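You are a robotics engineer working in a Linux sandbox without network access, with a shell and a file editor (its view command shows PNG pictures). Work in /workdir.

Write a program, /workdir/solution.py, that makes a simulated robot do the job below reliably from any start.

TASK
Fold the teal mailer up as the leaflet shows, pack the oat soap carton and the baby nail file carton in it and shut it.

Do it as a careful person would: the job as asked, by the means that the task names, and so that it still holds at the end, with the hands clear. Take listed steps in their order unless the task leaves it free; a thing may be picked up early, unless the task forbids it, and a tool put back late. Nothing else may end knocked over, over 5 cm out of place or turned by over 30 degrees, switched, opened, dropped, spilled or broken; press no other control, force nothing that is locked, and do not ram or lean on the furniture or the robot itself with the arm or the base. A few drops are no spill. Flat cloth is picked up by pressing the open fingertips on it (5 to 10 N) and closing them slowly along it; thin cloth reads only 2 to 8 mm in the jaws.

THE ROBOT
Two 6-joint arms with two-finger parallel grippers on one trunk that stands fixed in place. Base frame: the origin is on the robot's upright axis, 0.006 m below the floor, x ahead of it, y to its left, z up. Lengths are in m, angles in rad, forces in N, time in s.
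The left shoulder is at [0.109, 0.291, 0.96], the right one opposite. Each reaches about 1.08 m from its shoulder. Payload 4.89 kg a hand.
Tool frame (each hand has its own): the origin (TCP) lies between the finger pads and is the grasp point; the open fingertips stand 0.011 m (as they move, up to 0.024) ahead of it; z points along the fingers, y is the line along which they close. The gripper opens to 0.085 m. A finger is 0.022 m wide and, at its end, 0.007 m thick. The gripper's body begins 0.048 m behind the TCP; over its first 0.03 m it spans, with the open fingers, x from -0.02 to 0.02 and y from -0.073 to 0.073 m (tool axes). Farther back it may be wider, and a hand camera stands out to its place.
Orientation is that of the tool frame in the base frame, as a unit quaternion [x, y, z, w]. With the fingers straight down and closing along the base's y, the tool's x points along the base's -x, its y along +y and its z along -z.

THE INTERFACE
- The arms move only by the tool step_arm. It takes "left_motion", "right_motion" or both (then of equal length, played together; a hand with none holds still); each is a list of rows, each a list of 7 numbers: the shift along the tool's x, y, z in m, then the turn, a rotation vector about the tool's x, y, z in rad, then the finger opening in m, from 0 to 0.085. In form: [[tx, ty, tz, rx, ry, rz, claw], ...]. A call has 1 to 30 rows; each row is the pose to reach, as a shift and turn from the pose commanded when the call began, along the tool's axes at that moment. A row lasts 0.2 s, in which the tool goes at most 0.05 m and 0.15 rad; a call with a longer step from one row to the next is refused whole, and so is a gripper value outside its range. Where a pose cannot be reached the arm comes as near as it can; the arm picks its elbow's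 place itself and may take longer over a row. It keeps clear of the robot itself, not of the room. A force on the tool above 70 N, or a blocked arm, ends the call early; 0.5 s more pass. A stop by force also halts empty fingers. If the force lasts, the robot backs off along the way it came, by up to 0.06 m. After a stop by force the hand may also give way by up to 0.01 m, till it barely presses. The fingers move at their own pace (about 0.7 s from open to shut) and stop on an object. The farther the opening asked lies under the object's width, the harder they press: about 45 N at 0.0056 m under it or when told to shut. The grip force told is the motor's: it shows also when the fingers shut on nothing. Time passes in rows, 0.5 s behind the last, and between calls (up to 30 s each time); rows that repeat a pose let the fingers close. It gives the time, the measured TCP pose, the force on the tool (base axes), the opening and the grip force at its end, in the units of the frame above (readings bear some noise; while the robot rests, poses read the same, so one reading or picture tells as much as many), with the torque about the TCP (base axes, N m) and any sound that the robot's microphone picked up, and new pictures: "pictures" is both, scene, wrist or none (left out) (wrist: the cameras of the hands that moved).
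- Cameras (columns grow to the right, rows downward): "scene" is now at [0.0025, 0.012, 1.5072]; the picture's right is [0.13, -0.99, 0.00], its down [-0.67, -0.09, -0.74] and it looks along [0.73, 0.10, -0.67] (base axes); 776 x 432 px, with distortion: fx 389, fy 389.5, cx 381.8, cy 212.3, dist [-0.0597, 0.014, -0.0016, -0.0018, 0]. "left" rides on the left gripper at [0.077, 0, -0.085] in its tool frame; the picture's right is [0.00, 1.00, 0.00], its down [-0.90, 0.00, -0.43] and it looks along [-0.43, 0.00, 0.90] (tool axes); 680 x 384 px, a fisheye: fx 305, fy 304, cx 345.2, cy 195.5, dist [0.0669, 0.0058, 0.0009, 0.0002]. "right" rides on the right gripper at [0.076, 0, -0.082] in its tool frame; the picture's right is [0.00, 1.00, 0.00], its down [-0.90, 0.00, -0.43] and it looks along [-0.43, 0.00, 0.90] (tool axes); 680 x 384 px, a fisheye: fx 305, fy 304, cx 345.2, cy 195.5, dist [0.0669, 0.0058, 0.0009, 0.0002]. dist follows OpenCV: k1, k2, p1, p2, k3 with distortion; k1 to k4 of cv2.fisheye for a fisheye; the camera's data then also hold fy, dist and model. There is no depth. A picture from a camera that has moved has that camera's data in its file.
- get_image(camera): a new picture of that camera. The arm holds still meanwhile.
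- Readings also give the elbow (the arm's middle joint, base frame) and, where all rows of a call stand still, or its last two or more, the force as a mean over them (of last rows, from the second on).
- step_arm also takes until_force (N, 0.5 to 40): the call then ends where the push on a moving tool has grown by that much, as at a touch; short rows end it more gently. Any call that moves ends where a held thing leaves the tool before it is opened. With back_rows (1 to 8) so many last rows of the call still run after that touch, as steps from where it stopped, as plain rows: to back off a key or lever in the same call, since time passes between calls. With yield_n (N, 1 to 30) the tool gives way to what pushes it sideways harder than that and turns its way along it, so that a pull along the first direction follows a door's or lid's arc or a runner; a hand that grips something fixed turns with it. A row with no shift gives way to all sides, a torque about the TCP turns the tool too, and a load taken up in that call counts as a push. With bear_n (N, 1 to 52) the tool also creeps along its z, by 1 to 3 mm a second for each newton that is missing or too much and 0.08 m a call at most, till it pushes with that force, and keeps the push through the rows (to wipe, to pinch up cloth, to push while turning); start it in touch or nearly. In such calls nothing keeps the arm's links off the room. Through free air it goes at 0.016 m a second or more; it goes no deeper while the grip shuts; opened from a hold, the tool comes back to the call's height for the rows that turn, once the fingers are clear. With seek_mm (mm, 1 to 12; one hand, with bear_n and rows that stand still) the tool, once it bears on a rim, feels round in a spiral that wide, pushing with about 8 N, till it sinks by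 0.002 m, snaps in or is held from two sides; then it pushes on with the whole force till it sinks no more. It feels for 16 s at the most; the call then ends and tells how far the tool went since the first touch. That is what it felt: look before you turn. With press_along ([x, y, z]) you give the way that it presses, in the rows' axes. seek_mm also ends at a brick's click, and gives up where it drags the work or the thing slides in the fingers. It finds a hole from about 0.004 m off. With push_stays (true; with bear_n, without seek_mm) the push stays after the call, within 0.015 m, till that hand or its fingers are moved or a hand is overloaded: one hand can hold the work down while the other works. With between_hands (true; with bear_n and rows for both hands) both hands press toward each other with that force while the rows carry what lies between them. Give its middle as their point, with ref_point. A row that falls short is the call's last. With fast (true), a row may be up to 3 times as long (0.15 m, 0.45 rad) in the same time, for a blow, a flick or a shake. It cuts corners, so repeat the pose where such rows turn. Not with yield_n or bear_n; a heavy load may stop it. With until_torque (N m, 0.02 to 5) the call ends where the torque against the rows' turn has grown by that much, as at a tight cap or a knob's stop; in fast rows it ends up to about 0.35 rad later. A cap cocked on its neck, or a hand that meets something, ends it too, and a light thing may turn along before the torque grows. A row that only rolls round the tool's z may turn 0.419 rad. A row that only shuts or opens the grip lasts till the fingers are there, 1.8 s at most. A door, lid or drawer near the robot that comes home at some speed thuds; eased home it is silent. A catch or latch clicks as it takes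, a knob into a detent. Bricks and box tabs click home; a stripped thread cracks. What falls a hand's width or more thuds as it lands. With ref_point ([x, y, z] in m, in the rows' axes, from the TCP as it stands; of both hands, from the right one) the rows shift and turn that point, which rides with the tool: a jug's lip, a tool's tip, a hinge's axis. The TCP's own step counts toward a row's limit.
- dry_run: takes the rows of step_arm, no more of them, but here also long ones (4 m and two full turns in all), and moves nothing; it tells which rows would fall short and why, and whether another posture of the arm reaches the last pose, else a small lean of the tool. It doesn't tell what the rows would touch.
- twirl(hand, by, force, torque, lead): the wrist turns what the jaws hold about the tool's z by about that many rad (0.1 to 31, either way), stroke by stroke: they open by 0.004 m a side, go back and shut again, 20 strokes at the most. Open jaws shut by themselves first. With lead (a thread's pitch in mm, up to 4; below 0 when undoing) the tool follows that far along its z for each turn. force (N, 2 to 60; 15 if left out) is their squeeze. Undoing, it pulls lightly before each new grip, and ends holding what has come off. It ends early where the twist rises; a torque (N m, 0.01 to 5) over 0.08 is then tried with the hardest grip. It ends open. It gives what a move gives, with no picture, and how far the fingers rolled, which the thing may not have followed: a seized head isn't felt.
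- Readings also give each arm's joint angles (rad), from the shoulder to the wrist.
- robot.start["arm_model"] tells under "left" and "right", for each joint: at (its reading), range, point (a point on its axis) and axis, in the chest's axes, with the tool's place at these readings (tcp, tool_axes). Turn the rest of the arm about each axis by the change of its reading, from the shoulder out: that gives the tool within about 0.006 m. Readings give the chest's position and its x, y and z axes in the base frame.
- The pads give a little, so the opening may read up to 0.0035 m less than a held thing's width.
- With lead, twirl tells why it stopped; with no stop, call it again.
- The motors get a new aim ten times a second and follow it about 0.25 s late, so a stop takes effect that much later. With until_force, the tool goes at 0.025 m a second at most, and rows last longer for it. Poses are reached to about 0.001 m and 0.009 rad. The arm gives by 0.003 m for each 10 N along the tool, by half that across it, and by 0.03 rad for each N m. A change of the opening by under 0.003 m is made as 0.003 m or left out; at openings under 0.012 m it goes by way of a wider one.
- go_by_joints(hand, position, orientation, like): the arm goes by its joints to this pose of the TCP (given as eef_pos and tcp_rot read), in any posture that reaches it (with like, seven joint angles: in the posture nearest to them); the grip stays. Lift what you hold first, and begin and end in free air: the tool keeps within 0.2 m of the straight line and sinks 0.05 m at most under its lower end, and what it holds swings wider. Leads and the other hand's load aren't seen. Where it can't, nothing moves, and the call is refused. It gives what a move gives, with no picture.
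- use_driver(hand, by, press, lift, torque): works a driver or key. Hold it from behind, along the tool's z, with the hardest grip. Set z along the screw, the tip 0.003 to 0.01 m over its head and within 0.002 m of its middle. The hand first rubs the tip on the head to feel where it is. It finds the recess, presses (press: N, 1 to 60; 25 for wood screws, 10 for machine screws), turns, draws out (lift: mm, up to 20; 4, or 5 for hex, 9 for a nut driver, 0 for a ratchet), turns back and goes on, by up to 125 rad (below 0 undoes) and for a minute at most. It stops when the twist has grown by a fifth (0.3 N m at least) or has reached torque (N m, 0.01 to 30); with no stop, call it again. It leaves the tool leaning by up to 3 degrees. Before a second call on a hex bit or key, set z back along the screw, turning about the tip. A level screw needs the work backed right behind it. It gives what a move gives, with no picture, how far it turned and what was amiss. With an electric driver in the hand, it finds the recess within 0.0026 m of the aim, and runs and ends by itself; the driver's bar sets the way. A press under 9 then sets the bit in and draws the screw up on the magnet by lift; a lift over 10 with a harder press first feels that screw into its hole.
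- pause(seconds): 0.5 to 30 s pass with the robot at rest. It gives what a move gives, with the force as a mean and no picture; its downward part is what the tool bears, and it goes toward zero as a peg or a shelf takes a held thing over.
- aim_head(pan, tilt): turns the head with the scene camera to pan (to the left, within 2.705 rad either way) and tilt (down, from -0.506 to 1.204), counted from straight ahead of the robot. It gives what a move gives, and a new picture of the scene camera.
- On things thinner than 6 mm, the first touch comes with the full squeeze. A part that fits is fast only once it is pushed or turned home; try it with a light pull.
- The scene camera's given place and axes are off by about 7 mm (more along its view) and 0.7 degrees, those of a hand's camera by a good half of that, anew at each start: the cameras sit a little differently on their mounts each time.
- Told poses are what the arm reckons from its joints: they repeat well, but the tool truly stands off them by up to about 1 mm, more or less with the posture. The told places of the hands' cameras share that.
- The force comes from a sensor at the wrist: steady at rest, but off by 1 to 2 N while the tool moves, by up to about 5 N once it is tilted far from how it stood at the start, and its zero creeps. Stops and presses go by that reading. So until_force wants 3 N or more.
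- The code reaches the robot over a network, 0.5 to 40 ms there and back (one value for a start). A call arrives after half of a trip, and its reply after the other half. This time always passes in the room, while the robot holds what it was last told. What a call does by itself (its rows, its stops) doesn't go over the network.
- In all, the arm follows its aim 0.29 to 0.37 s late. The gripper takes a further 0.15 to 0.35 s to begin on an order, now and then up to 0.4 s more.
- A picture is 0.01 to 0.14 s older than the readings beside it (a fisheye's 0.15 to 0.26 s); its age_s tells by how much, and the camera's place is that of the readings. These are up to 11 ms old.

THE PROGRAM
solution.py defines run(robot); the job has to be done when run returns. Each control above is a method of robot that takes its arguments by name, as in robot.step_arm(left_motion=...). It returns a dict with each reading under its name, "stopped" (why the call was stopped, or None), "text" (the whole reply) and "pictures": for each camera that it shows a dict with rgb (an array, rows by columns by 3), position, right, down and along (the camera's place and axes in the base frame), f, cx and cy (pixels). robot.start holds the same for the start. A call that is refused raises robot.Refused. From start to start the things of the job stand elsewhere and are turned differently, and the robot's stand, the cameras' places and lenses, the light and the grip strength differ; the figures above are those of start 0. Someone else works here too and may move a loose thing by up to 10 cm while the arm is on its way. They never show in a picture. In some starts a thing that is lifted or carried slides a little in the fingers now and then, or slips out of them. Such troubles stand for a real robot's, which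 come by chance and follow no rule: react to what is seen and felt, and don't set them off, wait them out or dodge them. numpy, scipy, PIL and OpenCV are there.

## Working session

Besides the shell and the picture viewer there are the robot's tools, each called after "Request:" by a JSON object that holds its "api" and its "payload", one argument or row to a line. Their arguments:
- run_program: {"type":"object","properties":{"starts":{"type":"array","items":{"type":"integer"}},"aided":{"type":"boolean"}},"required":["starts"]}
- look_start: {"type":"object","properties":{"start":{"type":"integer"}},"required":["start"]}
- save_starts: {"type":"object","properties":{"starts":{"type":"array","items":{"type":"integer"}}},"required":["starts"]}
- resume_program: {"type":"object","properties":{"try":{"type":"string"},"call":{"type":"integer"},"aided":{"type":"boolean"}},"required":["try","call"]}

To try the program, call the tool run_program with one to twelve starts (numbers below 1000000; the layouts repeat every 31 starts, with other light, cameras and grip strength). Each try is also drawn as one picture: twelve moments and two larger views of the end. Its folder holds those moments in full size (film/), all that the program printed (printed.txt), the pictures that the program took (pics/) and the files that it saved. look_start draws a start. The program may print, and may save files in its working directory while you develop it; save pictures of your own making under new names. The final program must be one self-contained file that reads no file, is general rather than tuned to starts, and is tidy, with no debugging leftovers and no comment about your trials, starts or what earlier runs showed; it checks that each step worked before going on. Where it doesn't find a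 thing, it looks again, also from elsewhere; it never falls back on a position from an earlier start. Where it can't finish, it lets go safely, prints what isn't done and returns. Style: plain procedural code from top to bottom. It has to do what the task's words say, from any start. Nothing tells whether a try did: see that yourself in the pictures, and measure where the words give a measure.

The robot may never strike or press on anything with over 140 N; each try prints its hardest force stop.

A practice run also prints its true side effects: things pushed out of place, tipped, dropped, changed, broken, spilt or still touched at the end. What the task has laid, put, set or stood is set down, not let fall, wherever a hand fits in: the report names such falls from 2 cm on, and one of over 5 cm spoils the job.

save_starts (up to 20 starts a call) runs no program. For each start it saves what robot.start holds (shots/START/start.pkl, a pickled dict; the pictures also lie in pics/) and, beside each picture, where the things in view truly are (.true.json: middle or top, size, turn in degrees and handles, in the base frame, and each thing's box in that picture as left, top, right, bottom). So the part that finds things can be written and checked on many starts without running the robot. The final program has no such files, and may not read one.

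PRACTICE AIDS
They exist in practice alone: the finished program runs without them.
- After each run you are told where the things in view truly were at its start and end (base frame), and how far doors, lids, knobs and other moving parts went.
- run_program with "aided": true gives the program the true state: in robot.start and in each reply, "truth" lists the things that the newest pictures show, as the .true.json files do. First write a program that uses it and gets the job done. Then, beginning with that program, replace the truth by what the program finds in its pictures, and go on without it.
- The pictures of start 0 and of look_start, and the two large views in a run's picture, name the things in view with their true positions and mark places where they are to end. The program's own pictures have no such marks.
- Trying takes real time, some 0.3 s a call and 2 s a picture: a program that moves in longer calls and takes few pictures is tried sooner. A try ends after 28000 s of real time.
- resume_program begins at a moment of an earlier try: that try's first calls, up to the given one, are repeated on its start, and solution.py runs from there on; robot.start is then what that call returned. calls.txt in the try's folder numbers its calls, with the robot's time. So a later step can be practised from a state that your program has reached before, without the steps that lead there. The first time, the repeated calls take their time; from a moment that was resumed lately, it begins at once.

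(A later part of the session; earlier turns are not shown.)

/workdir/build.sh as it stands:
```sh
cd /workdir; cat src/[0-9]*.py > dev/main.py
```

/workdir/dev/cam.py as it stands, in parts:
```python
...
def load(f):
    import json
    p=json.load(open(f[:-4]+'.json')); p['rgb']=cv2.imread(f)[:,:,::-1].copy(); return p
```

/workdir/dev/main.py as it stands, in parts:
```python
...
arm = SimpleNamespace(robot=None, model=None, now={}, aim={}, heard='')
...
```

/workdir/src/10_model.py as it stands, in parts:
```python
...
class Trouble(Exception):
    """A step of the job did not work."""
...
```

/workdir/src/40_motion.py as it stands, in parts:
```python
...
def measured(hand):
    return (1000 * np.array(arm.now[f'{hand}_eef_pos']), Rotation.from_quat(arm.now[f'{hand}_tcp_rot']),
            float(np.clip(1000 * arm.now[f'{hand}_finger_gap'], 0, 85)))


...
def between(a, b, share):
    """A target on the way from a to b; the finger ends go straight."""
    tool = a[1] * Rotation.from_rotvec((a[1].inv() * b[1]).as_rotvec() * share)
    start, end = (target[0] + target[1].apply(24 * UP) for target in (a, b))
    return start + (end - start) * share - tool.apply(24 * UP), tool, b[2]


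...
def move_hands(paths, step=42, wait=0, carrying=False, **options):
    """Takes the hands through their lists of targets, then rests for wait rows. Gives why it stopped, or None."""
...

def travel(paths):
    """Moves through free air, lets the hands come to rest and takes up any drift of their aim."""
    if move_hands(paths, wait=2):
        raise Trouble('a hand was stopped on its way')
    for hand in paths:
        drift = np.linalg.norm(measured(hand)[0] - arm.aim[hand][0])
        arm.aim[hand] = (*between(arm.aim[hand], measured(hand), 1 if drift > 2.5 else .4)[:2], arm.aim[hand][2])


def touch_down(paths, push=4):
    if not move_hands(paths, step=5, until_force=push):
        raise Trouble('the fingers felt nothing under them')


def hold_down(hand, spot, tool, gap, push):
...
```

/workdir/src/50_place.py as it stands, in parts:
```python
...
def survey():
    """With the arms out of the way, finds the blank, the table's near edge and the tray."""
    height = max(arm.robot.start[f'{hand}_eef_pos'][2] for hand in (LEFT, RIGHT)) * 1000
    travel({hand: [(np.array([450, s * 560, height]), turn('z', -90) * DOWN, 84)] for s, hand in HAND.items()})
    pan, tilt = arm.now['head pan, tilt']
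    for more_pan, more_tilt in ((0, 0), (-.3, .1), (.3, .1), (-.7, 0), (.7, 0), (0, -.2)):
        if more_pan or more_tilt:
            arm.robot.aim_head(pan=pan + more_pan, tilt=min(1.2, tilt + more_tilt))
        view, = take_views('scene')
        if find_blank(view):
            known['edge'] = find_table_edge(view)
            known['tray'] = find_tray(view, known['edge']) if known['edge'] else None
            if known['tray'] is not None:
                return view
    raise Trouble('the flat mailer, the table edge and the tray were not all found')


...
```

```bash
cd /workdir && cat dev/lib.py && cat dev/steps.py
```

```text
import re, numpy as np
from scipy.spatial.transform import Rotation as Ro, Slerp
np.set_printoptions(precision=1,suppress=True,linewidth=200)
L,R='left','right'
class S: pass
def unit(v): v=np.asarray(v,float); return v/np.linalg.norm(v)
def init(robot):
    S.robot=robot; S.r=robot.start; S.cmd={}; S.gap={}; S.n=0; S.T={}
    for h in (L,R): S.cmd[h]=meas(h); S.gap[h]=float(np.clip(S.r[h+'_finger_gap'],0,.085)); S.gap[h]*=S.gap[h]>.001
    note(S.r)
def note(r):
    S.r=r; S.new=[]
    for t in (r.get('truth') or []):
        if isinstance(t,dict): S.T[t['name']]=t; S.new.append(t['name'])
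def meas(h): return np.array(S.r[h+'_eef_pos']),Ro.from_quat(S.r[h+'_tcp_rot'])
def setM(c,yaw): S.o=np.array(c,float); S.M=Ro.from_euler('z',yaw,degrees=True)
def tip_ahead(g):
    a=np.arcsin((g/2-.0051)/.0572); return .024-.0572*(1-np.cos(a))*.935
def ori(z,x):
    z=unit(z); x=np.asarray(x,float); x=unit(x-z*(x@z)); return Ro.from_matrix(np.c_[x,np.cross(z,x),z])
def rot(ax,a): return Ro.from_euler(ax,a,degrees=True)
def P(p,Rm,g=0,at=(0,0,0)):
    """pose: tool point `at` (mm, from the middle between the finger ends) at p (mm, M frame)"""
    Rw=S.M*Rm; return (S.o+S.M.apply(np.array(p)/1000)-Rw.apply(np.array(at)/1000+[0,0,tip_ahead(g/1000)]),Rw,g/1000)
def where(h,at=(0,0,0),cmd=False):
    p,Rw=S.cmd[h] if cmd else meas(h)
    return S.M.inv().apply(p+Rw.apply(np.array(at)/1000+[0,0,tip_ahead(max(0,S.r[h+'_finger_gap']))])-S.o)*1000
def force(h): return S.M.inv().apply(S.r.get(h+'_mean force',S.r[h+'_force']))
SEEN={}
def angles():
    ch=[n for n in sorted(set(S.new)) if abs(S.T[n].get('now',0)-SEEN.get(n,0))>=1]
    for n in ch: SEEN[n]=S.T[n]['now']
    return ' '.join(f"{''.join(w[0] for w in n.split()[2:])}={S.T[n]['now']:.0f}" for n in ch)
def log(*a):
    with open('log.txt','a') as f: print(*a,file=f)
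def report(tag='',hands=(L,R)):
    r=S.r; ex=[l[:130] for l in r['text'].split('\n') if (l.split(':')[0] not in r or 'sound' in l or l.startswith('stopped') or 'hear' in l) and 'as much as was asked' not in l and not l.startswith('pic')]
    m=''
    if 'teal mailer' in S.new:
        t=S.T['teal mailer']; m=f"M{S.M.inv().apply(t['centre']-S.o)*1000} {t['yaw']} {t['tilt']}"
    if m==getattr(S,'lastm',0): m=''
    else: S.lastm=m
    log(S.n,tag,*[f"{h[0]}{where(h)} F{force(h)} g{r[h+'_finger_gap']*1000:.1f}".replace('  ',' ').replace('[ ','[') for h in hands],'STOP' if r['stopped'] else '',*ex,angles(),m)
def move(left=None,right=None,step=40,turn=.13,hold=0,tag='',carry=False,**kw):
    W={h:(w if isinstance(w,list) else [w]) for h,w in ((L,left),(R,right)) if w is not None}
    n=max(map(len,W.values())); path={h:[] for h in W}; last={h:S.cmd[h]+(S.gap[h],) for h in W}
    for i in range(n):
        nx={h:W[h][min(i,len(W[h])-1)] for h in W}
        k=max(int(np.ceil(max(np.linalg.norm(nx[h][0]-last[h][0])*1000/step,(last[h][1].inv()*nx[h][1]).magnitude()/turn,1e-6))) for h in W)
        for h in W:
            a,b=last[h],nx[h]; rv=(a[1].inv()*b[1]).as_rotvec()
            ta=a[0]+a[1].apply([0,0,.024]); tb=b[0]+b[1].apply([0,0,.024])
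            for j in range(1,k+1):
                Rj=a[1]*Ro.from_rotvec(rv*j/k); path[h].append((ta+(tb-ta)*j/k-Rj.apply([0,0,.024]),Rj,b[2]))
        last=nx
    for h in W: path[h]+=[path[h][-1]]*hold
    N=len(path[h]); pics=kw.pop('pictures',None)
    i=0
    while i<N:
        a={}
        for h in W:
            p0,R0=S.cmd[h]; a[h+'_motion']=[[*map(float,R0.inv().apply(p-p0)),*map(float,(R0.inv()*Rr).as_rotvec()),float(g)] for p,Rr,g in path[h][i:i+30]]
        if pics and (i+30>=N or 'until_force' in kw): a['pictures']=pics
        note(S.robot.step_arm(**a,**kw)); S.n+=1
        for h in W:
            if not S.r['stopped'] and np.linalg.norm(meas(h)[0]-path[h][i:i+30][-1][0])>.004+.0006*np.linalg.norm(S.r[h+'_force']): log('OFF',repr([l for l in S.r['text'].split('\n') if len(l)>75]))
        odd=S.r['stopped'] or 'bear_n' in kw or 'out of reach' in S.r['text']
        for h in W:
            e=path[h][i:i+30][-1]; S.gap[h]=e[2]; S.cmd[h]=meas(h) if odd else e[:2]
        if S.r['stopped'] and 'left the tool' in S.r['text'] and not carry:
            k=int(re.search(r'in row (\d+)',S.r['text']).group(1)) if 'in row' in S.r['text'] else 1
            log('  (left tool)',k); i+=max(0,k-2)
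            for h in W: path[h].insert(i,((S.cmd[h][0]+path[h][i][0])/2,Ro.concatenate([S.cmd[h][1],path[h][i][1]]).mean(),path[h][i][2]))
            N+=1; continue
        if S.r['stopped']: break
        i+=30
    report(tag,W); return S.r
def shift(h,d,g=None):
    p,Rw=S.cmd[h]; return (p+S.M.apply(np.array(d)/1000),Rw,S.gap[h] if g is None else g/1000)
def look(c='scene',tag=''):
    r=S.robot.get_image(camera=c); S.n+=1; old=S.r; note(r); S.r={**old,**r}; log(S.n,tag,angles()); return r['pictures'][c]

def press(h,n,rows=8,d=(0,0,-1)):
    a=S.cmd[h][1].inv().apply(S.M.apply(unit(d)))
    note(S.robot.step_arm(**{h+'_motion':[[0,0,0,0,0,0,S.gap[h]]]*rows},bear_n=n,push_stays=True,press_along=[*map(float,a)])); S.n+=1
    S.cmd[h]=meas(h); report('press',[h])
def along(h,d): return [*map(float,S.cmd[h][1].inv().apply(S.M.apply(unit(d))))]
def trueM():
    t=S.T['teal mailer']; setM([*t['centre'][:2],S.o[2]],t['yaw'])
def release(h,d=(0,0,35)):
    t=shift(h,d)
    for i in range(3):
        move(**{h:t},step=20,hold=1,tag='release'); S.cmd[h]=meas(h)
        if not S.r['stopped']: break
from lib import *
D=ori([0,0,-1],[0,-1,0])
sind=lambda a:np.sin(np.radians(a)); cosd=lambda a:np.cos(np.radians(a))
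H={1:R,-1:L}
def mv(h,w,**k): return move(**{h:w},**k)
def hold(h,p,Rm,g,n=35,z0=15):
    mv(h,[P([*p,110],Rm,g),P([*p,z0],Rm,g)])
    mv(h,P([*p,-10],Rm,g),step=4,until_force=4); press(h,n)
def park(h): s=1 if h==R else -1; return P([s*210,-90,190],rot('y',s*25)*D,40)
def touch(h,p,Rm,g,at):
    mv(h,P([*p,10],Rm,g,at)); mv(h,P([*p,-10],Rm,g,at),step=4,until_force=4)
    z=where(h,at)[2]; log('z',z); return z
def back(peak=136,phi=72):
    RH=rot('z',35)*rot('x',30)*D; g=82; at=(0,g/2,0); R0=rot('y',-4)*D; Y=186
    move([P([-60,120,120],R0,g),P([-145,Y,40],R0,g,at)],P([45,-30,130],RH,60))
    hold(R,[45,-30],RH,60,z0=20)
    z=touch(L,[-145,Y],R0,g,at)
    mv(L,P([-132.5,Y,z],R0,g,at),step=3,hold=1)
    def on(a,r): return P([-81.7-r*cosd(a)-1.5*sind(a),Y,z+1.5+r*sind(a)-1.5*cosd(a)],R0,g,at)
    mv(L,[on(a,50.8-a/15) for a in range(3,46,3)]+[on(a,47.8-(a-45)/3) for a in range(52,102,7)],hold=3,tag='100',pictures='wrist')
    def pinch(th,ph,g,t=22):
        Rl=rot('x',ph)
        return P(np.array([0,56.5,1.5])+rot('x',th).apply([0,63,0])+Rl.apply([-81.7,Y-119.5,t]),Rl*D,g)
    mv(L,[pinch(0,0,60,28)]*3+[pinch(0,0,0)],hold=2,tag='pinch',pictures='wrist')
    f=lambda t:phi*sind(t*90/peak)
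    for a,b in ((6,46),(52,95),(101,peak+1)):
        mv(L,[pinch(t,f(t),0) for t in range(a,b,7)],hold=20*(b>100),tag=str(b),pictures='scene')
    report('',[R])
    mv(L,[pinch(t,55+(t-80)*(phi-55)/(peak-80),0) for t in range(peak-7,79,-7)],tag='80')
    mv(L,[pinch(80,55,50,26)]*2,tag='open')
    mv(L,[pinch(80,55,50,80),park(L)],tag='rel',pictures='both')
    release(R)
def lift_edge(h,c,u,length,Rm,g,at):
    c=np.array([*c,0.]); u=np.array([*u,0.]); Z=np.array([0,0,1.])
    for attempt in range(4):
        z=touch(h,(c+u*(length+8))[:2],Rm,g,at); f0=force(h); r=length-3.5
        on=lambda a,r:P(c+u*(r*cosd(a)+1.5*sind(a))+Z*(z+1.5+r*sind(a)-1.5*cosd(a)),Rm,g,at)
        for i in range(4):
            mv(h,on(0,r),step=3,hold=1); f=(force(h)-f0)@u
            if 8<f<15: break
            r-=np.clip((11.5-f)/2.8,-3,3.5)
        for part in ((.7,1.4,2.2,3,4.5,6.5,9),(12,15,18,21),(24,27,30,33)):
            mv(h,[on(a,r-a/15) for a in part],tag=str(part[-1])); f=(force(h)-f0)@u
            if f<2: break
            if f<8:
                r-=(11-f)/2.8; mv(h,on(part[-1],r-part[-1]/15))
        else: break
        mv(h,shift(h,u*25))
    return z
def front(peak=136):
    RR=rot('y',20)*D; at=(-11,-7,0); X=38
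    mv(R,P([X+30,-127,60],RR,0,at),pictures='wrist')
    hold(L,[0,27],rot('x',-4)*D,82,42)
    z=lift_edge(R,[X,-56.5],[0,-1],62.5,RR,0,at)
    def on(a,r,k=40): return P([X,-56.5-r*cosd(a)-1.5*sind(a),z+1.5+r*sind(a)-1.5*cosd(a)],rot('y',k)*D,0,at)
    mv(R,[on(a,max(48,55.5-(a-45)/3),min(40,20+(a-38)/2)) for a in range(38,peak+1,7)],hold=20,tag='136',pictures='scene')
    mv(R,[on(a,50) for a in range(125,55,-15)]+[P([X+20,-110,50],rot('y',40)*D,0,at)],tag='rel')
def ear(s,e,wall,peak=145):
    """s: side, e: -1 front, +1 back"""
    h=H[s]; Rm=rot('y',s*45)*D; W=rot('x',e*wall)
    def on(a,r=40,off=0):
        n=W.apply([s*sind(a),0,-cosd(a)])
        p=np.array([s*90,e*56.5,1.5])+W.apply([s*r*cosd(a),32,r*sind(a)]*np.array([1,e,1]))+(1.5+off)*n
        m=Rm.inv().apply(n)
        return P(p,Rm,0,(-11*np.clip(m[0]*3,-1,1),-7*np.clip(m[1]*3,-1,1),0))
    a=on(0,40,10); out=(a[0]+S.M.apply([s*.04,0,.01]),)+a[1:]
    mv(h,[(out[0]+[0,0,.05],)+a[1:],out,a],tag='ear0',pictures='wrist')
    mv(h,[on(a) for a in np.linspace(0,peak,16)],hold=20,tag='ear',pictures='wrist')
    mv(h,[on(a) for a in np.linspace(peak,70,6)]+[P([s*160,0,70],Rm,0)],tag='rel',pictures='wrist')
def inner_hold(s,X=50,lean=15):
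    hold(H[s],[s*X,0],rot('y',s*lean)*ori([0,0,-1],[s,0,0]),30)
def catch(s,X,Y,length,t):
    h=H[s]; g=44; at=(0,-s*g/2,0); R0=rot('y',s*8)*D
    mv(h,P([s*(X+length+8),Y,50],R0,g,at),pictures='wrist')
    z=lift_edge(h,[s*X,Y],[s,0],length,R0,g,at)
    def on(a,r): return P([s*(X+r*cosd(a)+1.5*sind(a)),Y,z+1.5+r*sind(a)-1.5*cosd(a)],R0,g,at)
    mv(h,[on(a,length-6-(a-33)/4) for a in range(39,94,6)],tag='93')
def side(s):
    h=H[s]; g=44; t=40
    catch(s,160,0,64.5,t)
    def pinch(al,g,up=0): return P([s*(93.3+69*cosd(al)),0,1.5+69*sind(al)+t+up],D,g)
    mv(h,[pinch(0,44),pinch(0,0)],hold=2,tag='pinch')
    mv(h,[pinch(a,0) for a in range(9,91,9)],hold=12,tag='up',pictures='wrist')
    mv(h,[pinch(a,0) for a in (80,70,60)]+[pinch(60,44)]*2,tag='open')
    mv(h,[pinch(60,44,40),P([s*215,0,135],rot('y',s*25)*D,60),P([s*205,0,62],rot('y',s*54)*D,60)],tag='out',pictures='wrist')
def roll(s):
    h=H[s]
    def B(al,psi,r): return np.array([93.3+69.5*cosd(al)+r*cosd(psi)+1.5*sind(psi),1.5+69.5*sind(al)+r*sind(psi)-1.5*cosd(psi)])
    def upper(b,lean,g): return P([s*b[0],0,b[1]],rot('y',s*lean)*D,g,(0,s*g/2,0))
    def fork(psi,r,zA):
        b=B(90,psi,r); d=b-[96,zA]; return upper(b,np.degrees(np.arctan2(d[1],-d[0])),np.hypot(*d))
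    mv(h,[upper(B(a,a+28,48),54,60) for a in range(32,89,8)],step=15,tag='rise',pictures='wrist')
    for w in ((135,46,56),(150,44,50),(165,42,43),(180,40,42),(190,39,41),(200,39,40),(210,38,38),(220,38,36),(230,38,34),(240,38,33),(250,38,33)):
        mv(h,fork(*w),step=4,hold=1,tag=str(w[0]),pictures='wrist' if w[0] in (150,180,200,220,240) else None)
        if force(h)[2]>12: break
    else:
        mv(h,P([s*89.8,0,32],D,9),hold=4,tag='pinch',pictures='wrist'); return True
def seat(s,g=8.5):
    h=H[s]; T=rot('x',38)*D
    mv(h,[P([s*89,0,32],D,15)]*3+[P([s*89,36,28],T,15)]+[P([s*89.8,36,28],T,g)]*4,step=10)
    mv(h,P([s*89.8,36,12],T,g),step=3); z=12
    for i in range(12):
        z-=4; mv(h,P([s*89.8,36,z],T,g)); log(S.r[h+'_finger_force'])
        if force(h)[2]>55 or 'click' in S.r['text']: break
    mv(h,P([s*89.8,36,z-3],T,g),hold=3)
    mv(h,[P([s*89.8,36,20],T,g)]*2+[P([s*89.8,36,20],T,30)]*3+[P([s*89.8,0,90],T,30)],pictures='wrist')
def square(s,X=95.5,n=11):
    h=H[s]; Rm=ori([0,0,-1],[s,0,0]); g=84
    mv(h,[P([s*X,0,100],Rm,g),P([s*X,0,76],Rm,g)],hold=2,pictures='wrist'); f0=force(h)
    mv(h,P([s*X,0,55],Rm,g),step=3,until_force=4); z=where(h)[2]-n/3.3; Y=0
    top=lambda g:np.sqrt(66**2-(52-g/2)**2)
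    for g2 in range(84,17,-6):
        z+=top(g2)-top(g); g=g2
        mv(h,[shift(h,[0,0,0],g),P([s*X,Y,z],Rm,g)],hold=2,tag='sq'); f=force(h)-f0
        z+=np.clip((f[2]-n)/5,-1.5,1.5); Y+=np.clip(f[1]/8,-1,1)
    look(h)
DX=ori([0,0,-1],[1,0,0])
def lid(beta):
    """origin and turn of the lid's frame: y from the hinge along the lid, z to its inner side"""
    return np.array([0,57.5,64.5]),rot('x',180-beta)
def pack(name,X,push=None):
    t=S.T[name]; c=S.M.inv().apply(np.array(t['centre'])-S.o)*1000; w,l,hgt=np.array(t['size'])*1000
    yaw=(t['yaw']-S.M.as_euler('xyz',degrees=True)[2]+90)%180-90; Rm=rot('z',yaw)*D; log(c,w,l,hgt,yaw)
    z=c[2]-hgt/2+4
    mv(R,[P([*c[:2],140],Rm,w+22)],pictures='wrist')
    mv(R,[P([*c[:2],z],Rm,w+22)],step=25)
    mv(R,[P([*c[:2],z],Rm,w-2)],hold=3); log(S.r['right_finger_force'])
    g=w-2
    mv(R,[P([*c[:2],110],Rm,g),P([140,0,110],D,g),P([X,3.5,100],D,g),P([X,3.5,16],D,g)],carry=True,pictures='wrist')
    mv(R,P([X,3.5,0],D,g),step=3,until_force=3,carry=True)
    z=where(R)[2]
    mv(R,[shift(R,[0,0,0],w+5)]*3+[P([X,3.5,40],D,w+5)],step=15)
    if push:
        mv(R,[P([X+w/2+14,3.5,40],D,0)]*2+[P([X+w/2+14,3.5,z+3],D,0),P([push+w/2+7,3.5,z+3],D,0),P([push+w/2+12,3.5,z+3],D,0)],step=10)
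    mv(R,shift(R,[0,0,100]),pictures='wrist'); log(S.M.inv().apply(np.array(S.T[name]['centre'])-S.o)*1000,S.T[name]['yaw'])
def wing_grip(s,beta,a,g,back=0,off=38):
    o,Rl=lid(beta); Rw=Rl*rot('y',-s*a); out=np.array([s*sind(off),cosd(off),0])
    return P(o+Rl.apply([s*81.7,0,0])+Rw.apply([s*30,62,0]+back*out),Rw*ori(-out,[s,0,0]),g)
def corner(beta,t,X=0,a=32,b=36,off=0,more=0,lean=20):
    o,Rl=lid(beta); Rt=Rl*rot('x',t); c=o+Rl.apply([X,109.9,0])
    A=c+Rl.apply([0,-a,-1.5]); B=c+Rt.apply([0,b,-1.5]); u=unit(B-A); B=B+more*u
    z=np.cross([1,0,0],u)
    return P((A+B)/2-off*z,ori(z*cosd(lean)-[sind(lean),0,0],[1,0,0]),np.linalg.norm(A-B),(11,0,0))
def tuck(a0,peak=125,beta=88):
    mv(L,wing_grip(-1,120,a0,50,70,75))
    mv(L,[wing_grip(-1,120,a0,50,0,75),wing_grip(-1,120,a0,0,0,75)],hold=2,step=20)
    mv(L,[wing_grip(-1,b,t,0,0,75) for b,t in zip(np.linspace(120,beta,8),np.linspace(a0,94,8))])
    o,Rl=lid(beta); Rm=rot('y',15)*D
    def on(t,off=0): return P(o+Rl.apply([-50,109.9,0])+(Rl*rot('x',t)).apply([0,42,-1.5-off]),Rm,0,(11*np.clip(cosd(t+90-beta)*3,-1,1),-7,0))
    mv(R,[P([120,60,270],Rm,0),P([-45,90,260],Rm,0),on(0,12)],pictures='scene')
    for a,b in ((0,30),(40,70),(80,peak)): mv(R,[on(t) for t in np.linspace(a,b,5)],hold=15*(b==peak)); report('',[L])
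    look()
    mv(R,[on(t) for t in np.linspace(peak,60,6)]+[on(60,30),P([120,60,260],Rm,50)])
def wings(beta=88):
    mv(L,[wing_grip(-1,b,94,0,0,75) for b in np.linspace(beta,105,4)]); beta=105
    mv(R,wing_grip(1,beta,0,50,70))
    mv(R,[wing_grip(1,beta,0,50),wing_grip(1,beta,0,0)],hold=2,step=20)
    mv(L,[wing_grip(-1,beta,94,14,0,75)]*2+[wing_grip(-1,beta,94,14),wing_grip(-1,beta,94,0)],hold=2)
    mv(R,[wing_grip(1,beta,t,0) for t in np.linspace(0,94,14)])
    move(*[[wing_grip(s,b,94,0) for b in np.linspace(beta,54,14)] for s in (-1,1)],pictures='scene')
def close(t0=70):
    mv(R,[wing_grip(1,54,94,20)]*2+[wing_grip(1,54,94,20,70),P([170,-60,200],rot('y',25)*D,50),corner(54,t0,X=60,off=50),corner(54,t0,X=20,off=25)])
    mv(R,corner(54,t0,20),step=8,pictures='wrist')
    B=rot('z',-20)*rot('y',-50)*D
    mv(L,[wing_grip(-1,54,94,20)]*2+[wing_grip(-1,54,94,20,70),P([-170,-40,150],rot('y',-25)*D,0),P([-130,110,100],B,0),P([15,85,35],B,0,(11,-7,0))])
    mv(L,P([15,59.5,35],B,0,(11,-7,0)),step=8,pictures='scene')
    for w in ((52,80),(49,92),(44,105),(37,118),(29,118),(22,116)):
        mv(R,corner(*w,20),step=5,hold=1); report('',[L])
    mv(R,[corner(22,116,20,more=30)]*3,pictures='wrist')
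    o=lambda b:lid(b)[0]+lid(b)[1].apply([20,77.9,-1.5])
    for b,k in ((16,10),(10,-3),(4,-6),(0,-6),(-3,-6),(-6,-6),(-9,-6)):
        mv(R,P(o(b),rot('x',k)*rot('y',20)*DX,60,(11,-30,0)),step=4,hold=1)
    mv(R,[shift(R,[0,0,0])]*20)
    mv(R,[shift(R,[0,0,60]),park(R)],pictures='both')
    mv(L,[shift(L,[0,20,0]),P([-130,110,130],B,0),park(L)],pictures='both')
```

```bash
cd /workdir && ls runs/035_start30 runs/035_start30/pics && cat runs/035_start30/log.txt && cut -c1-330 runs/035_start30/calls.txt | head -40; cat dev/off.py; cat t1.py; nproc
```

```text
runs/035_start30:
calls.txt
film
film.png
log.txt
pics
printed.txt
s000.pkl
solution.py
v002.pkl
v004.pkl
v006.pkl
v008.pkl
v010.pkl
v017.pkl
v018.pkl
v019.pkl

runs/035_start30/pics:
000_left.json
000_left.png
000_right.json
000_right.png
000_scene.json
000_scene.png
002_scene.json
002_scene.png
003_scene.json
003_scene.png
004_scene.json
004_scene.png
005_scene.json
005_scene.png
006_scene.json
006_scene.png
007_scene.json
007_scene.png
008_scene.json
008_scene.png
009_scene.json
009_scene.png
010_scene.json
010_scene.png
019_scene.json
019_scene.png
020_left.json
020_left.png
021_right.json
021_right.png
== place @0 t=0 real=0
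1 survey:549 
3 aim_head {'pan': 0.019000000000000017, 'tilt': 0.844}
4 see M[442.5 816.2 -13. 163. 0. ]
5 aim_head {'pan': 0.619, 'tilt': 0.844}
6 see M[375.5 789.9 -54.8 163. 0. ]
7 aim_head {'pan': -0.38099999999999995, 'tilt': 0.744}
8 see M[-194.1 470.6 -116.4 163. 0. ]
9 aim_head {'pan': 1.019, 'tilt': 0.744}
10 see M[-694.3 2252.2 1481. -77. 0. ]
11 lay_blank_ready:617 l[-125.4 -8.2 81.1] F[-0.7 1.2 -0.3] g0.0 r[141.7 27. 35. ] F[-0.8 0.4 -0.6] g0.0 M[4.9 15.4 6.7 -0.8 0. ]
12 lay_blank_ready:618 l[-122.3 -5.9 43.8] F[-0.4 0.7 0. ] g0.0 r[133.5 19.4 11.4] F[-0.4 0.6 0.3] g0.0 STOP 
13 lay_blank_ready:619 l[-111.4 -5.9 12.2] F[-0.7 0.9 0.1] g0.0 r[132.3 20. 10.2] F[5.5 -1.4 11.1] g0.0 M[3.9 15.2 6.7 -0.8 0. ]
14 lay_blank_ready:620 l[-10. -84.3 11.2] F[-4. 2.1 5.9] g0.0 r[193.2 31.6 10.4] F[-14.8 -2.4 26.3] g0.0 M[4.9 15.4 6.7 -0.8 0. ]
15 lay_blank_ready:622 l[-9. -83.6 158.4] F[-0.3 0.7 0.5] g0.0 r[197. 32.3 142.8] F[0. 0.8 -0.3] g0.0 
16 survey:549 l[169. -63.3 203. ] F[-0.6 -0.3 1.1] g84.3 r[165.3 -13.6 187.8] F[4.1 3.1 -1.6] g84.0 STOP stopped in row 7 (left hand): the arm was blocked (hand on the other arm) 
FAILED place Trouble('a hand was stopped on its way')
1 1.8 s step_arm
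2 1.8 s get_image
3 3.7 s aim_head
4 3.8 s get_image
5 6.0 s aim_head
6 6.0 s get_image
7 8.4 s aim_head
8 8.4 s get_image
9 11.4 s aim_head
10 11.4 s get_image
11 17.6 s step_arm
12 20.1 s step_arm
13 21.9 s step_arm
14 24.2 s step_arm
15 26.1 s step_arm
16 27.8 s step_arm
17 27.8 s get_image
18 27.9 s get_image
19 27.9 s get_image
import sys,json,pickle,os,time; sys.path.insert(0,'/workdir/dev')
import numpy as np, cv2, main as m
from main import *
np.set_printoptions(precision=1,suppress=True,linewidth=200)
ALL=sorted(map(int,os.listdir('/workdir/shots')))
def shot(s):
    st=pickle.load(open(f'/workdir/shots/{s}/start.pkl','rb')); T={}
    for c in ('scene','left','right'): T.update({t['name']:t for t in json.load(open(f'/workdir/shots/{s}/pics/000_{c}.true.json'))['things']})
    arm.now=st; arm.model=st['arm_model']; known.clear(); known.update(dict.fromkeys(HINGES,0.),wide=93.3,deep=56.5,high=63.)
    return st,T
def truth(T):
    t=T['teal mailer']; return dict(x=t['centre'][0]*1000,y=t['centre'][1]*1000,z=(t['centre'][2]+sum(t['foot_top_z']))*1000/3-1.5,yaw=t['yaw'])
def tile(tiles,n,f='/workdir/a.png'):
    tiles=list(tiles)
    while len(tiles)%n: tiles.append(tiles[0]*0)
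    cv2.imwrite(f,np.vstack([np.hstack(tiles[i:i+n]) for i in range(0,len(tiles),n)])[:,:,::-1])
from dev.off import *
tiles=[]; out={}
for s in ALL:
    st,T=shot(s); t0=time.time(); v=make_view('scene',st['pictures']['scene']); tr=truth(T)
    ok=find_blank(v); t1=time.time(); e=find_table_edge(v); tray=find_tray(v,e)
    c=np.mean([T[n]['centre'] for n in T if 'carton' in n],0)[:2]*1000; d=np.array([known[k]-tr[k] for k in tr])
    print(s,ok,d,'edge %.0f %.1f'%((np.array([known['x'],known['y']])-e[0])@e[1],np.degrees(np.arctan2(e[1][1],e[1][0]))),None if tray is None else (tray.mean(0)-d[:2]-c).round(),'%.1f %.1f'%(t1-t0,time.time()-t1))
    out[s]=(dict(known),e,tray,T)
    im=v['rgb'].copy(); pr=lambda p:np.int32(project(v,np.c_[p,np.full(len(p),known['z'])]).round())
    cv2.polylines(im,[pr(e[0]+np.linspace(-500,500,9)[:,None]*[-e[1][1],e[1][0]])],False,(255,0,0))
    if tray is not None: cv2.polylines(im,[pr(tray)],True,(0,0,255))
    u,w=pr(np.array([[known['x'],known['y']]]))[0]; tiles.append(cv2.getRectSubPix(im,(266,120),(float(u+63),float(w-10))))
tile(tiles,6); pickle.dump(out,open('dev/survey.pkl','wb'))
2
```

```bash
cd /workdir && python3 -c "
import pickle,numpy as np
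st=pickle.load(open('shots/30/start.pkl','rb'))
print({k:st[k] for k in st if 'eef' in k or 'rot' in k or 'joint' in k})
v=pickle.load(open('runs/035_start30/v002.pkl','rb'))
print(v['now']['text'])
"; cat runs/035_start30/printed.txt | head; cat mont.py last.sh
```

```text
{'left_eef_pos': [0.4586, 0.3791, 1.0633], 'left_tcp_rot': [0.001, 1.0, 0.0, 0.0], 'left_joint angles': [-0.239, -0.26, 0.0, 1.998, 1.738, 1.571, -0.241], 'right_eef_pos': [0.5591, -0.0349, 1.0412], 'right_tcp_rot': [0.001, 1.0, 0.0, 0.0], 'right_joint angles': [0.443, 0.318, 0.0, 1.461, 1.778, 1.571, 0.443]}
time_s: 1.8
left_eef_pos: [0.4568, 0.1624, 1.0624]
left_tcp_rot: [0.004, 0.999, -0.034, 0.003]
left_force: [-1.8, 40.9, -3.0]
left_torque: [-2.76, -0.02, -0.29]
left_finger_gap: 0.084
left_finger_force: 0.1
left_joint angles: [0.255, -0.094, 0.0, 1.874, 1.801, 1.506, 0.248]
left_elbow: [0.019, 0.4227, 1.3831]
left hand out of reach, approached as far as the arm can: row 6 (row 6: the arm would meet the other arm; short by 0.019 m and 0.0 rad)
right_eef_pos: [0.5343, 0.1031, 1.0487]
right_tcp_rot: [-0.05, 0.998, 0.046, -0.001]
right_force: [3.9, -40.6, 2.3]
right_torque: [3.49, 0.56, 3.38]
right_finger_gap: 0.0851
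right_finger_force: 0.1
right_joint angles: [0.616, 0.463, 0.0, 1.251, 1.763, 1.492, 0.518]
right_elbow: [0.2111, -0.305, 1.34]
right hand out of reach, approached as far as the arm can: row 6 (row 6: the arm would meet the other arm; short by 0.009 m and 0.0 rad)
left joints allow a turn about the tool's z of: [3.316, -2.618]
right joints allow a turn about the tool's z of: [2.269, -3.665]
chest position: [0.0002, -0.0002, 0.9599]
chest axes: [[1.0, 0.0, -0.0001], [0.0, 1.0, 0.0], [0.0001, 0.0, 1.0]]
head pan, tilt: [0.319, 0.744]
import sys,cv2,numpy as np
# mont.py out cols scale files... ; wrist pictures are turned upright with suffix :r ; crop with :x0,y0,x1,y1
out,cols,sc=sys.argv[1],int(sys.argv[2]),float(sys.argv[3]); ims=[]
for f in sys.argv[4:]:
    f,*o=f.split(':'); im=cv2.imread(f)
    for k in o:
        if k=='r': im=im[::-1,::-1]
        elif k[0]=='x': im=cv2.resize(im,None,fx=float(k[1:]),fy=float(k[1:]),interpolation=cv2.INTER_CUBIC)
        else: a=list(map(int,k.split(','))); im=im[a[1]:a[3],a[0]:a[2]]
    im=cv2.resize(im,None,fx=sc,fy=sc,interpolation=cv2.INTER_CUBIC if sc>1 else cv2.INTER_AREA)
    cv2.putText(im,f.split('/')[-1][:-4],(4,16),0,.55,(0,255,255),2); ims.append(im)
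H=max(i.shape[0] for i in ims);W=max(i.shape[1] for i in ims)
ims=[cv2.copyMakeBorder(i,0,H-i.shape[0],0,W-i.shape[1],0) for i in ims]
while len(ims)%cols: ims.append(np.zeros_like(ims[0]))
cv2.imwrite(out,np.vstack([np.hstack(ims[i:i+cols]) for i in range(0,len(ims),cols)]))
cd /workdir; D=$(ls -d runs/*|tail -1); cat $D/log.txt; grep -A12 Traceback $D/printed.txt; date
F=""; for f in $(ls $D/pics/*.png | grep -v /000_); do case $f in *scene*) F="$F $f:${CROP:-200,110,540,302}:x2";; *) F="$F $f";; esac; done; python3 mont.py a.png 4 0.55 $F
```

View /workdir/runs/035_start30/pics/002_scene.png

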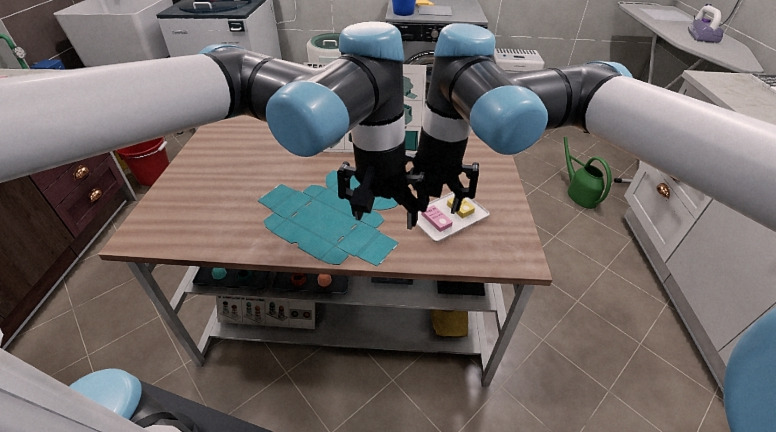

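```bash
cd /workdir && python3 - <<'E'
import re
p='src/50_place.py'; s=open(p).read()
s=s.replace("np.array([450, s * 560, height])","np.array([450, -s * 560, height])")
open(p,'w').write(s)
p='src/40_motion.py'; s=open(p).read()
a=s.index("def travel"); b=s.index("def touch_down")
s=s[:a]+'''def travel(paths):
    """Moves through free air, lets the hands come to rest and takes up any drift of their aim."""
    for _ in range(2):
        if move_hands(paths, wait=2):
            raise Trouble('a hand was stopped on its way')
        astray = [hand for hand in paths if np.linalg.norm(measured(hand)[0] - paths[hand][-1][0]) > 2.5]
        for hand in paths:
            arm.aim[hand] = (*between(arm.aim[hand], measured(hand), 1 if hand in astray else .4)[:2], arm.aim[hand][2])
        paths = {hand: paths[hand][-1:] for hand in astray}
        if not paths:
            return


'''+s[b:]
open(p,'w').write(s)
E
sh build.sh
```

```text
(no output)
```

Request:
{"api": "run_program", "payload": {
  "starts": [30,0,1,18],
  "aided": true
}}

```text
start 30: the program ran to its end; ended at 75 s after 29 calls; force stops 0; side effects: none; picture: runs/036_start30/film.png
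truly, at the start (base frame, m): teal mailer middle [0.729, 0.426, 0.733], turned -107.0 degrees; oat soap carton middle [0.897, 0.058, 0.746], turned 140.0 degrees; teal mailer inside top [0.733, 0.425, 0.735], turned -107.0 degrees; baby nail file carton middle [0.827, 0.117, 0.744], turned 140.0 degrees; teal mailer right front ear middle [0.612, 0.343, 0.733], turned to -0.0 degrees (shut 90.0, open 0.0); teal mailer front wall middle [0.645, 0.453, 0.733], turned to -0.0 degrees (shut 90.0, open 0.0); teal mailer right outer wall middle [0.692, 0.307, 0.733], turned to 0.0 degrees (shut 90.0, open 0.0); teal mailer right wall top middle [0.681, 0.274, 0.733], turned to -0.0 degrees (shut 90.0, open 0.0); teal mailer right inner wall middle [0.671, 0.241, 0.733], turned to -0.0 degrees (shut 90.0, open 0.0); teal mailer left front ear middle [0.68, 0.562, 0.733], turned to -0.0 degrees (shut 90.0, open 0.0); gift tray middle [0.862, 0.087, 0.736], turned 140.0 degrees
truly, at the end (base frame, m): teal mailer middle [0.729, 0.426, 0.733], turned -107.0 degrees; oat soap carton middle [0.897, 0.058, 0.746], turned 140.0 degrees; teal mailer inside top [0.733, 0.425, 0.735], turned -107.0 degrees; baby nail file carton middle [0.827, 0.117, 0.744], turned 140.0 degrees; teal mailer front wall middle [0.645, 0.452, 0.733], turned to 0.0 degrees (shut 90.0, open 0.0); teal mailer left front ear middle [0.68, 0.562, 0.733], turned to 0.0 degrees (shut 90.0, open 0.0); teal mailer right front ear middle [0.612, 0.342, 0.733], turned to 0.0 degrees (shut 90.0, open 0.0)
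truly, parts that move: teal mailer right front ear turns from 90 (shut) to 0 (open) degrees: -0 at the start, -0 to -0 on the way, 0 at the end; teal mailer front wall turns from 90 (shut) to 0 (open) degrees: -0 at the start, -0 to -0 on the way, 0 at the end; teal mailer right outer wall turns from 90 (shut) to 0 (open) degrees: 0 at the start, 0 to 0.1 on the way, 0.1 at the end; teal mailer right wall top turns from 90 (shut) to 0 (open) degrees: -0 at the start, -1.4 to -0 on the way, -1.4 at the end; teal mailer right inner wall turns from 90 (shut) to 0 (open) degrees: -0 at the start, -0 to 1.3 on the way, 1.3 at the end; teal mailer left front ear turns from 90 (shut) to 0 (open) degrees: -0 at the start, -0 to -0 on the way, 0 at the end; teal mailer left outer wall turns from 90 (shut) to 0 (open) degrees: 0 at the start, 0 to 0 on the way, 0 at the end; teal mailer left wall top turns from 90 (shut) to 0 (open) degrees: -0 at the start, -0 to 0.2 on the way, 0.2 at the end

start 0: the program ran to its end; ended at 50 s after 26 calls; force stops 0; side effects: none; picture: runs/036_start0/film.png
truly, at the start (base frame, m): teal mailer middle [0.777, 0.3, 0.748], turned -110.0 degrees; oat soap carton middle [0.978, 0.012, 0.76], turned -155.0 degrees; teal mailer inside top [0.781, 0.298, 0.749], turned -110.0 degrees; baby nail file carton middle [0.887, -0.03, 0.759], turned -155.0 degrees; teal mailer left front ear middle [0.736, 0.438, 0.748], turned to -0.0 degrees (shut 90.0, open 0.0); teal mailer front wall middle [0.695, 0.33, 0.748], turned to -0.0 degrees (shut 90.0, open 0.0); teal mailer left outer wall middle [0.821, 0.417, 0.748], turned to 0.0 degrees (shut 90.0, open 0.0); teal mailer left wall top middle [0.833, 0.45,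 0.748], turned to -0.0 degrees (shut 90.0, open 0.0); teal mailer left inner wall middle [0.845, 0.482, 0.748], turned to -0.0 degrees (shut 90.0, open 0.0); teal mailer right inner wall middle [0.71, 0.118, 0.748], turned to -0.0 degrees (shut 90.0, open 0.0); teal mailer right front ear middle [0.656, 0.222, 0.748], turned to -0.0 degrees (shut 90.0, open 0.0); teal mailer right wall top middle [0.722, 0.15, 0.748], turned to -0.0 degrees (shut 90.0, open 0.0)
truly, at the end (base frame, m): teal mailer middle [0.727, 0.235, 0.748], turned -88.0 degrees; oat soap carton middle [0.978, 0.012, 0.76], turned -155.0 degrees; teal mailer inside top [0.731, 0.235, 0.749], turned -88.0 degrees; baby nail file carton middle [0.887, -0.03, 0.759], turned -155.0 degrees; gift tray middle [0.932, -0.009, 0.751], turned -155.0 degrees; teal mailer left inner wall middle [0.719, 0.429, 0.748], turned to 0.0 degrees (shut 90.0, open 0.0); teal mailer right lid wing middle [0.906, 0.136, 0.748], turned to 0.0 degrees (shut 90.0, open 0.0); teal mailer left wall top middle [0.721, 0.394, 0.748], turned to 0.1 degrees (shut 90.0, open 0.0); teal mailer left front ear middle [0.636, 0.346, 0.748], turned to 0.0 degrees (shut 90.0, open 0.0); teal mailer right back ear middle [0.818, 0.123, 0.748], turned to 0.0 degrees (shut 90.0, open 0.0); teal mailer left outer wall middle [0.722, 0.36, 0.748], turned to -0.0 degrees (shut 90.0, open 0.0); teal mailer right inner wall middle [0.735, 0.041, 0.748], turned to 0.0 degrees (shut 90.0, open 0.0); teal mailer right wall top middle [0.733, 0.075, 0.748], turned to 0.1 degrees (shut 90.0, open 0.0); teal mailer right outer wall middle [0.732, 0.11, 0.748], turned to -0.0 degrees (shut 90.0, open 0.0); teal mailer left back ear middle [0.809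, 0.353, 0.748], turned to 0.0 degrees (shut 90.0, open 0.0); teal mailer front wall middle [0.639, 0.231, 0.748], turned to 0.0 degrees (shut 90.0, open 0.0)
truly, parts that move: teal mailer left front ear turns from 90 (shut) to 0 (open) degrees: -0 at the start, -0 to -0 on the way, 0 at the end; teal mailer front wall turns from 90 (shut) to 0 (open) degrees: -0 at the start, -0 to -0 on the way, 0 at the end; teal mailer left outer wall turns from 90 (shut) to 0 (open) degrees: 0 at the start, 0 to 0 on the way, -0 at the end; teal mailer left wall top turns from 90 (shut) to 0 (open) degrees: -0 at the start, -0 to 0.1 on the way, 0.1 at the end; teal mailer left inner wall turns from 90 (shut) to 0 (open) degrees: -0 at the start, -0 to -0 on the way, 0 at the end; teal mailer right inner wall turns from 90 (shut) to 0 (open) degrees: -0 at the start, -0 to -0 on the way, 0 at the end; teal mailer right front ear turns from 90 (shut) to 0 (open) degrees: -0 at the start, -0 to -0 on the way, 0 at the end; teal mailer right wall top turns from 90 (shut) to 0 (open) degrees: -0 at the start, -0 to 0.1 on the way, 0.1 at the end

start 1: the program ran to its end; ended at 67 s after 35 calls; force stops 0; side effects: none; picture: runs/036_start1/film.png
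truly, at the start (base frame, m): teal mailer middle [0.728, -0.158, 0.734], turned -135.0 degrees; oat soap carton middle [0.726, -0.555, 0.747], turned 90.0 degrees; teal mailer inside top [0.731, -0.161, 0.735], turned -135.0 degrees; baby nail file carton middle [0.726, -0.466, 0.745], turned 90.0 degrees; teal mailer front wall middle [0.666, -0.096, 0.734], turned to -0.0 degrees (shut 90.0, open 0.0); teal mailer right inner wall middle [0.592, -0.296, 0.734], turned to -0.0 degrees (shut 90.0, open 0.0); teal mailer right front ear middle [0.586, -0.179, 0.734], turned to -0.0 degrees (shut 90.0, open 0.0); teal mailer left front ear middle [0.748, -0.015, 0.734], turned to -0.0 degrees (shut 90.0, open 0.0); gift tray middle [0.726, -0.511, 0.737], turned 90.0 degrees; teal mailer right wall top middle [0.616, -0.271, 0.734], turned to -0.0 degrees (shut 90.0, open 0.0); teal mailer right outer wall middle [0.64, -0.247, 0.734], turned to 0.0 degrees (shut 90.0, open 0.0); teal mailer right back ear middle [0.709, -0.3, 0.734], turned to 0.0 degrees (shut 90.0, open 0.0); teal mailer left outer wall middle [0.816, -0.069, 0.734], turned to 0.0 degrees (shut 90.0, open 0.0); teal mailer right lid wing middle [0.779, -0.356, 0.734], turned to 0.0 degrees (shut 90.0, open 0.0); teal mailer left wall top middle [0.841, -0.044, 0.734], turned to -0.0 degrees (shut 90.0, open 0.0); teal mailer left inner wall middle [0.865, -0.02, 0.734], turned to -0.0 degrees (shut 90.0, open 0.0)
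truly, at the end (base frame, m): teal mailer middle [0.721, -0.021, 0.734], turned -97.0 degrees; oat soap carton middle [0.726, -0.555, 0.747], turned 90.0 degrees; teal mailer inside top [0.725, -0.021, 0.735], turned -97.0 degrees; baby nail file carton middle [0.726, -0.466, 0.745], turned 90.0 degrees; gift tray middle [0.726, -0.511, 0.737], turned 90.0 degrees; teal mailer left inner wall middle [0.745, 0.172, 0.734], turned to 0.1 degrees (shut 90.0, open 0.0); teal mailer left wall top middle [0.741, 0.138, 0.734], turned to 0.3 degrees (shut 90.0, open 0.0); teal mailer left front ear middle [0.649, 0.104, 0.734], turned to 0.0 degrees (shut 90.0, open 0.0); teal mailer left outer wall middle [0.736, 0.103, 0.734], turned to -0.0 degrees (shut 90.0, open 0.0); teal mailer left back ear middle [0.821, 0.083, 0.734], turned to 0.0 degrees (shut 90.0, open 0.0); teal mailer front wall middle [0.634, -0.01, 0.734], turned to 0.0 degrees (shut 90.0, open 0.0); teal mailer back wall middle [0.808, -0.032, 0.734], turned to -0.0 degrees (shut 90.0, open 0.0); teal mailer left lid wing middle [0.907, 0.062, 0.734], turned to 0.0 degrees (shut 90.0, open 0.0); teal mailer right inner wall middle [0.697, -0.214, 0.734], turned to 0.0 degrees (shut 90.0, open 0.0); teal mailer lid middle [0.894, -0.042, 0.734], turned to -0.0 degrees (shut 90.0, open 0.0); teal mailer right front ear middle [0.621, -0.124, 0.734], turned to 0.0 degrees (shut 90.0, open 0.0)
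truly, parts that move: teal mailer front wall turns from 90 (shut) to 0 (open) degrees: -0 at the start, -0 to -0 on the way, 0 at the end; teal mailer right inner wall turns from 90 (shut) to 0 (open) degrees: -0 at the start, -0 to -0 on the way, 0 at the end; teal mailer right front ear turns from 90 (shut) to 0 (open) degrees: -0 at the start, -0 to -0 on the way, 0 at the end; teal mailer left front ear turns from 90 (shut) to 0 (open) degrees: -0 at the start, -0 to -0 on the way, 0 at the end; teal mailer right wall top turns from 90 (shut) to 0 (open) degrees: -0 at the start, -0 to 0.1 on the way, 0.1 at the end; teal mailer right outer wall turns from 90 (shut) to 0 (open) degrees: 0 at the start, 0 to 0 on the way, -0 at the end; teal mailer right back ear turns from 90 (shut) to 0 (open) degrees: 0 at the start, 0 to 0 on the way, 0 at the end; teal mailer left outer wall turns from 90 (shut) to 0 (open) degrees: 0 at the start, 0 to 0 on the way, -0 at the end

start 18: the program ran to its end; ended at 48 s after 27 calls; force stops 0; side effects: none; picture: runs/036_start18/film.png
truly, at the start (base frame, m): teal mailer middle [0.695, 0.365, 0.736], turned -64.0 degrees; oat soap carton middle [0.804, -0.039, 0.748], turned 33.0 degrees; teal mailer inside top [0.698, 0.367, 0.737], turned -64.0 degrees; baby nail file carton middle [0.885, 0.013, 0.747], turned 33.0 degrees; teal mailer left front ear middle [0.567, 0.431, 0.736], turned to -0.0 degrees (shut 90.0, open 0.0); teal mailer front wall middle [0.616, 0.327, 0.736], turned to -0.0 degrees (shut 90.0, open 0.0); teal mailer left outer wall middle [0.64, 0.478, 0.736], turned to 0.0 degrees (shut 90.0, open 0.0); teal mailer left wall top middle [0.625, 0.509, 0.736], turned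 to -0.0 degrees (shut 90.0, open 0.0); teal mailer left inner wall middle [0.61, 0.54, 0.736], turned to -0.0 degrees (shut 90.0, open 0.0); teal mailer right front ear middle [0.667, 0.224, 0.736], turned to -0.0 degrees (shut 90.0, open 0.0); teal mailer left back ear middle [0.723, 0.507, 0.736], turned to 0.0 degrees (shut 90.0, open 0.0)
truly, at the end (base frame, m): teal mailer middle [0.65, 0.249, 0.736], turned -85.0 degrees; oat soap carton middle [0.804, -0.039, 0.748], turned 33.0 degrees; teal mailer inside top [0.654, 0.249, 0.737], turned -85.0 degrees; baby nail file carton middle [0.885, 0.013, 0.747], turned 33.0 degrees; gift tray middle [0.844, -0.013, 0.739], turned 33.0 degrees; teal mailer left front ear middle [0.554, 0.356, 0.736], turned to 0.0 degrees (shut 90.0, open 0.0); teal mailer left inner wall middle [0.633, 0.442, 0.736], turned to -0.0 degrees (shut 90.0, open 0.0); teal mailer left wall top middle [0.636, 0.408, 0.736], turned to 0.1 degrees (shut 90.0, open 0.0); teal mailer left outer wall middle [0.639, 0.373, 0.736], turned to -0.0 degrees (shut 90.0, open 0.0); teal mailer right inner wall middle [0.667, 0.055, 0.736], turned to 0.0 degrees (shut 90.0, open 0.0); teal mailer right lid wing middle [0.833, 0.159, 0.736], turned to 0.0 degrees (shut 90.0, open 0.0); teal mailer right back ear middle [0.746, 0.142, 0.736], turned to 0.0 degrees (shut 90.0, open 0.0); teal mailer right wall top middle [0.664, 0.09, 0.736], turned to 0.1 degrees (shut 90.0, open 0.0); teal mailer right outer wall middle [0.661, 0.124, 0.736], turned to -0.0 degrees (shut 90.0, open 0.0); teal mailer left back ear middle [0.726, 0.371, 0.736], turned to 0.0 degrees (shut 90.0, open 0.0); teal mailer front wall middle [0.562, 0.241, 0.736], turned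 to 0.1 degrees (shut 90.0, open 0.0)
truly, parts that move: teal mailer left front ear turns from 90 (shut) to 0 (open) degrees: -0 at the start, -0 to -0 on the way, 0 at the end; teal mailer front wall turns from 90 (shut) to 0 (open) degrees: -0 at the start, -0 to 0.1 on the way, 0.1 at the end; teal mailer left outer wall turns from 90 (shut) to 0 (open) degrees: 0 at the start, 0 to 0 on the way, -0 at the end; teal mailer left wall top turns from 90 (shut) to 0 (open) degrees: -0 at the start, -0 to 0.1 on the way, 0.1 at the end; teal mailer left inner wall turns from 90 (shut) to 0 (open) degrees: -0 at the start, -0 to -0 on the way, -0 at the end; teal mailer right front ear turns from 90 (shut) to 0 (open) degrees: -0 at the start, -0 to -0 on the way, 0 at the end; teal mailer left back ear turns from 90 (shut) to 0 (open) degrees: 0 at the start, 0 to 0 on the way, 0 at the end; teal mailer right outer wall turns from 90 (shut) to 0 (open) degrees: 0 at the start, 0 to 0 on the way, -0 at the end
```

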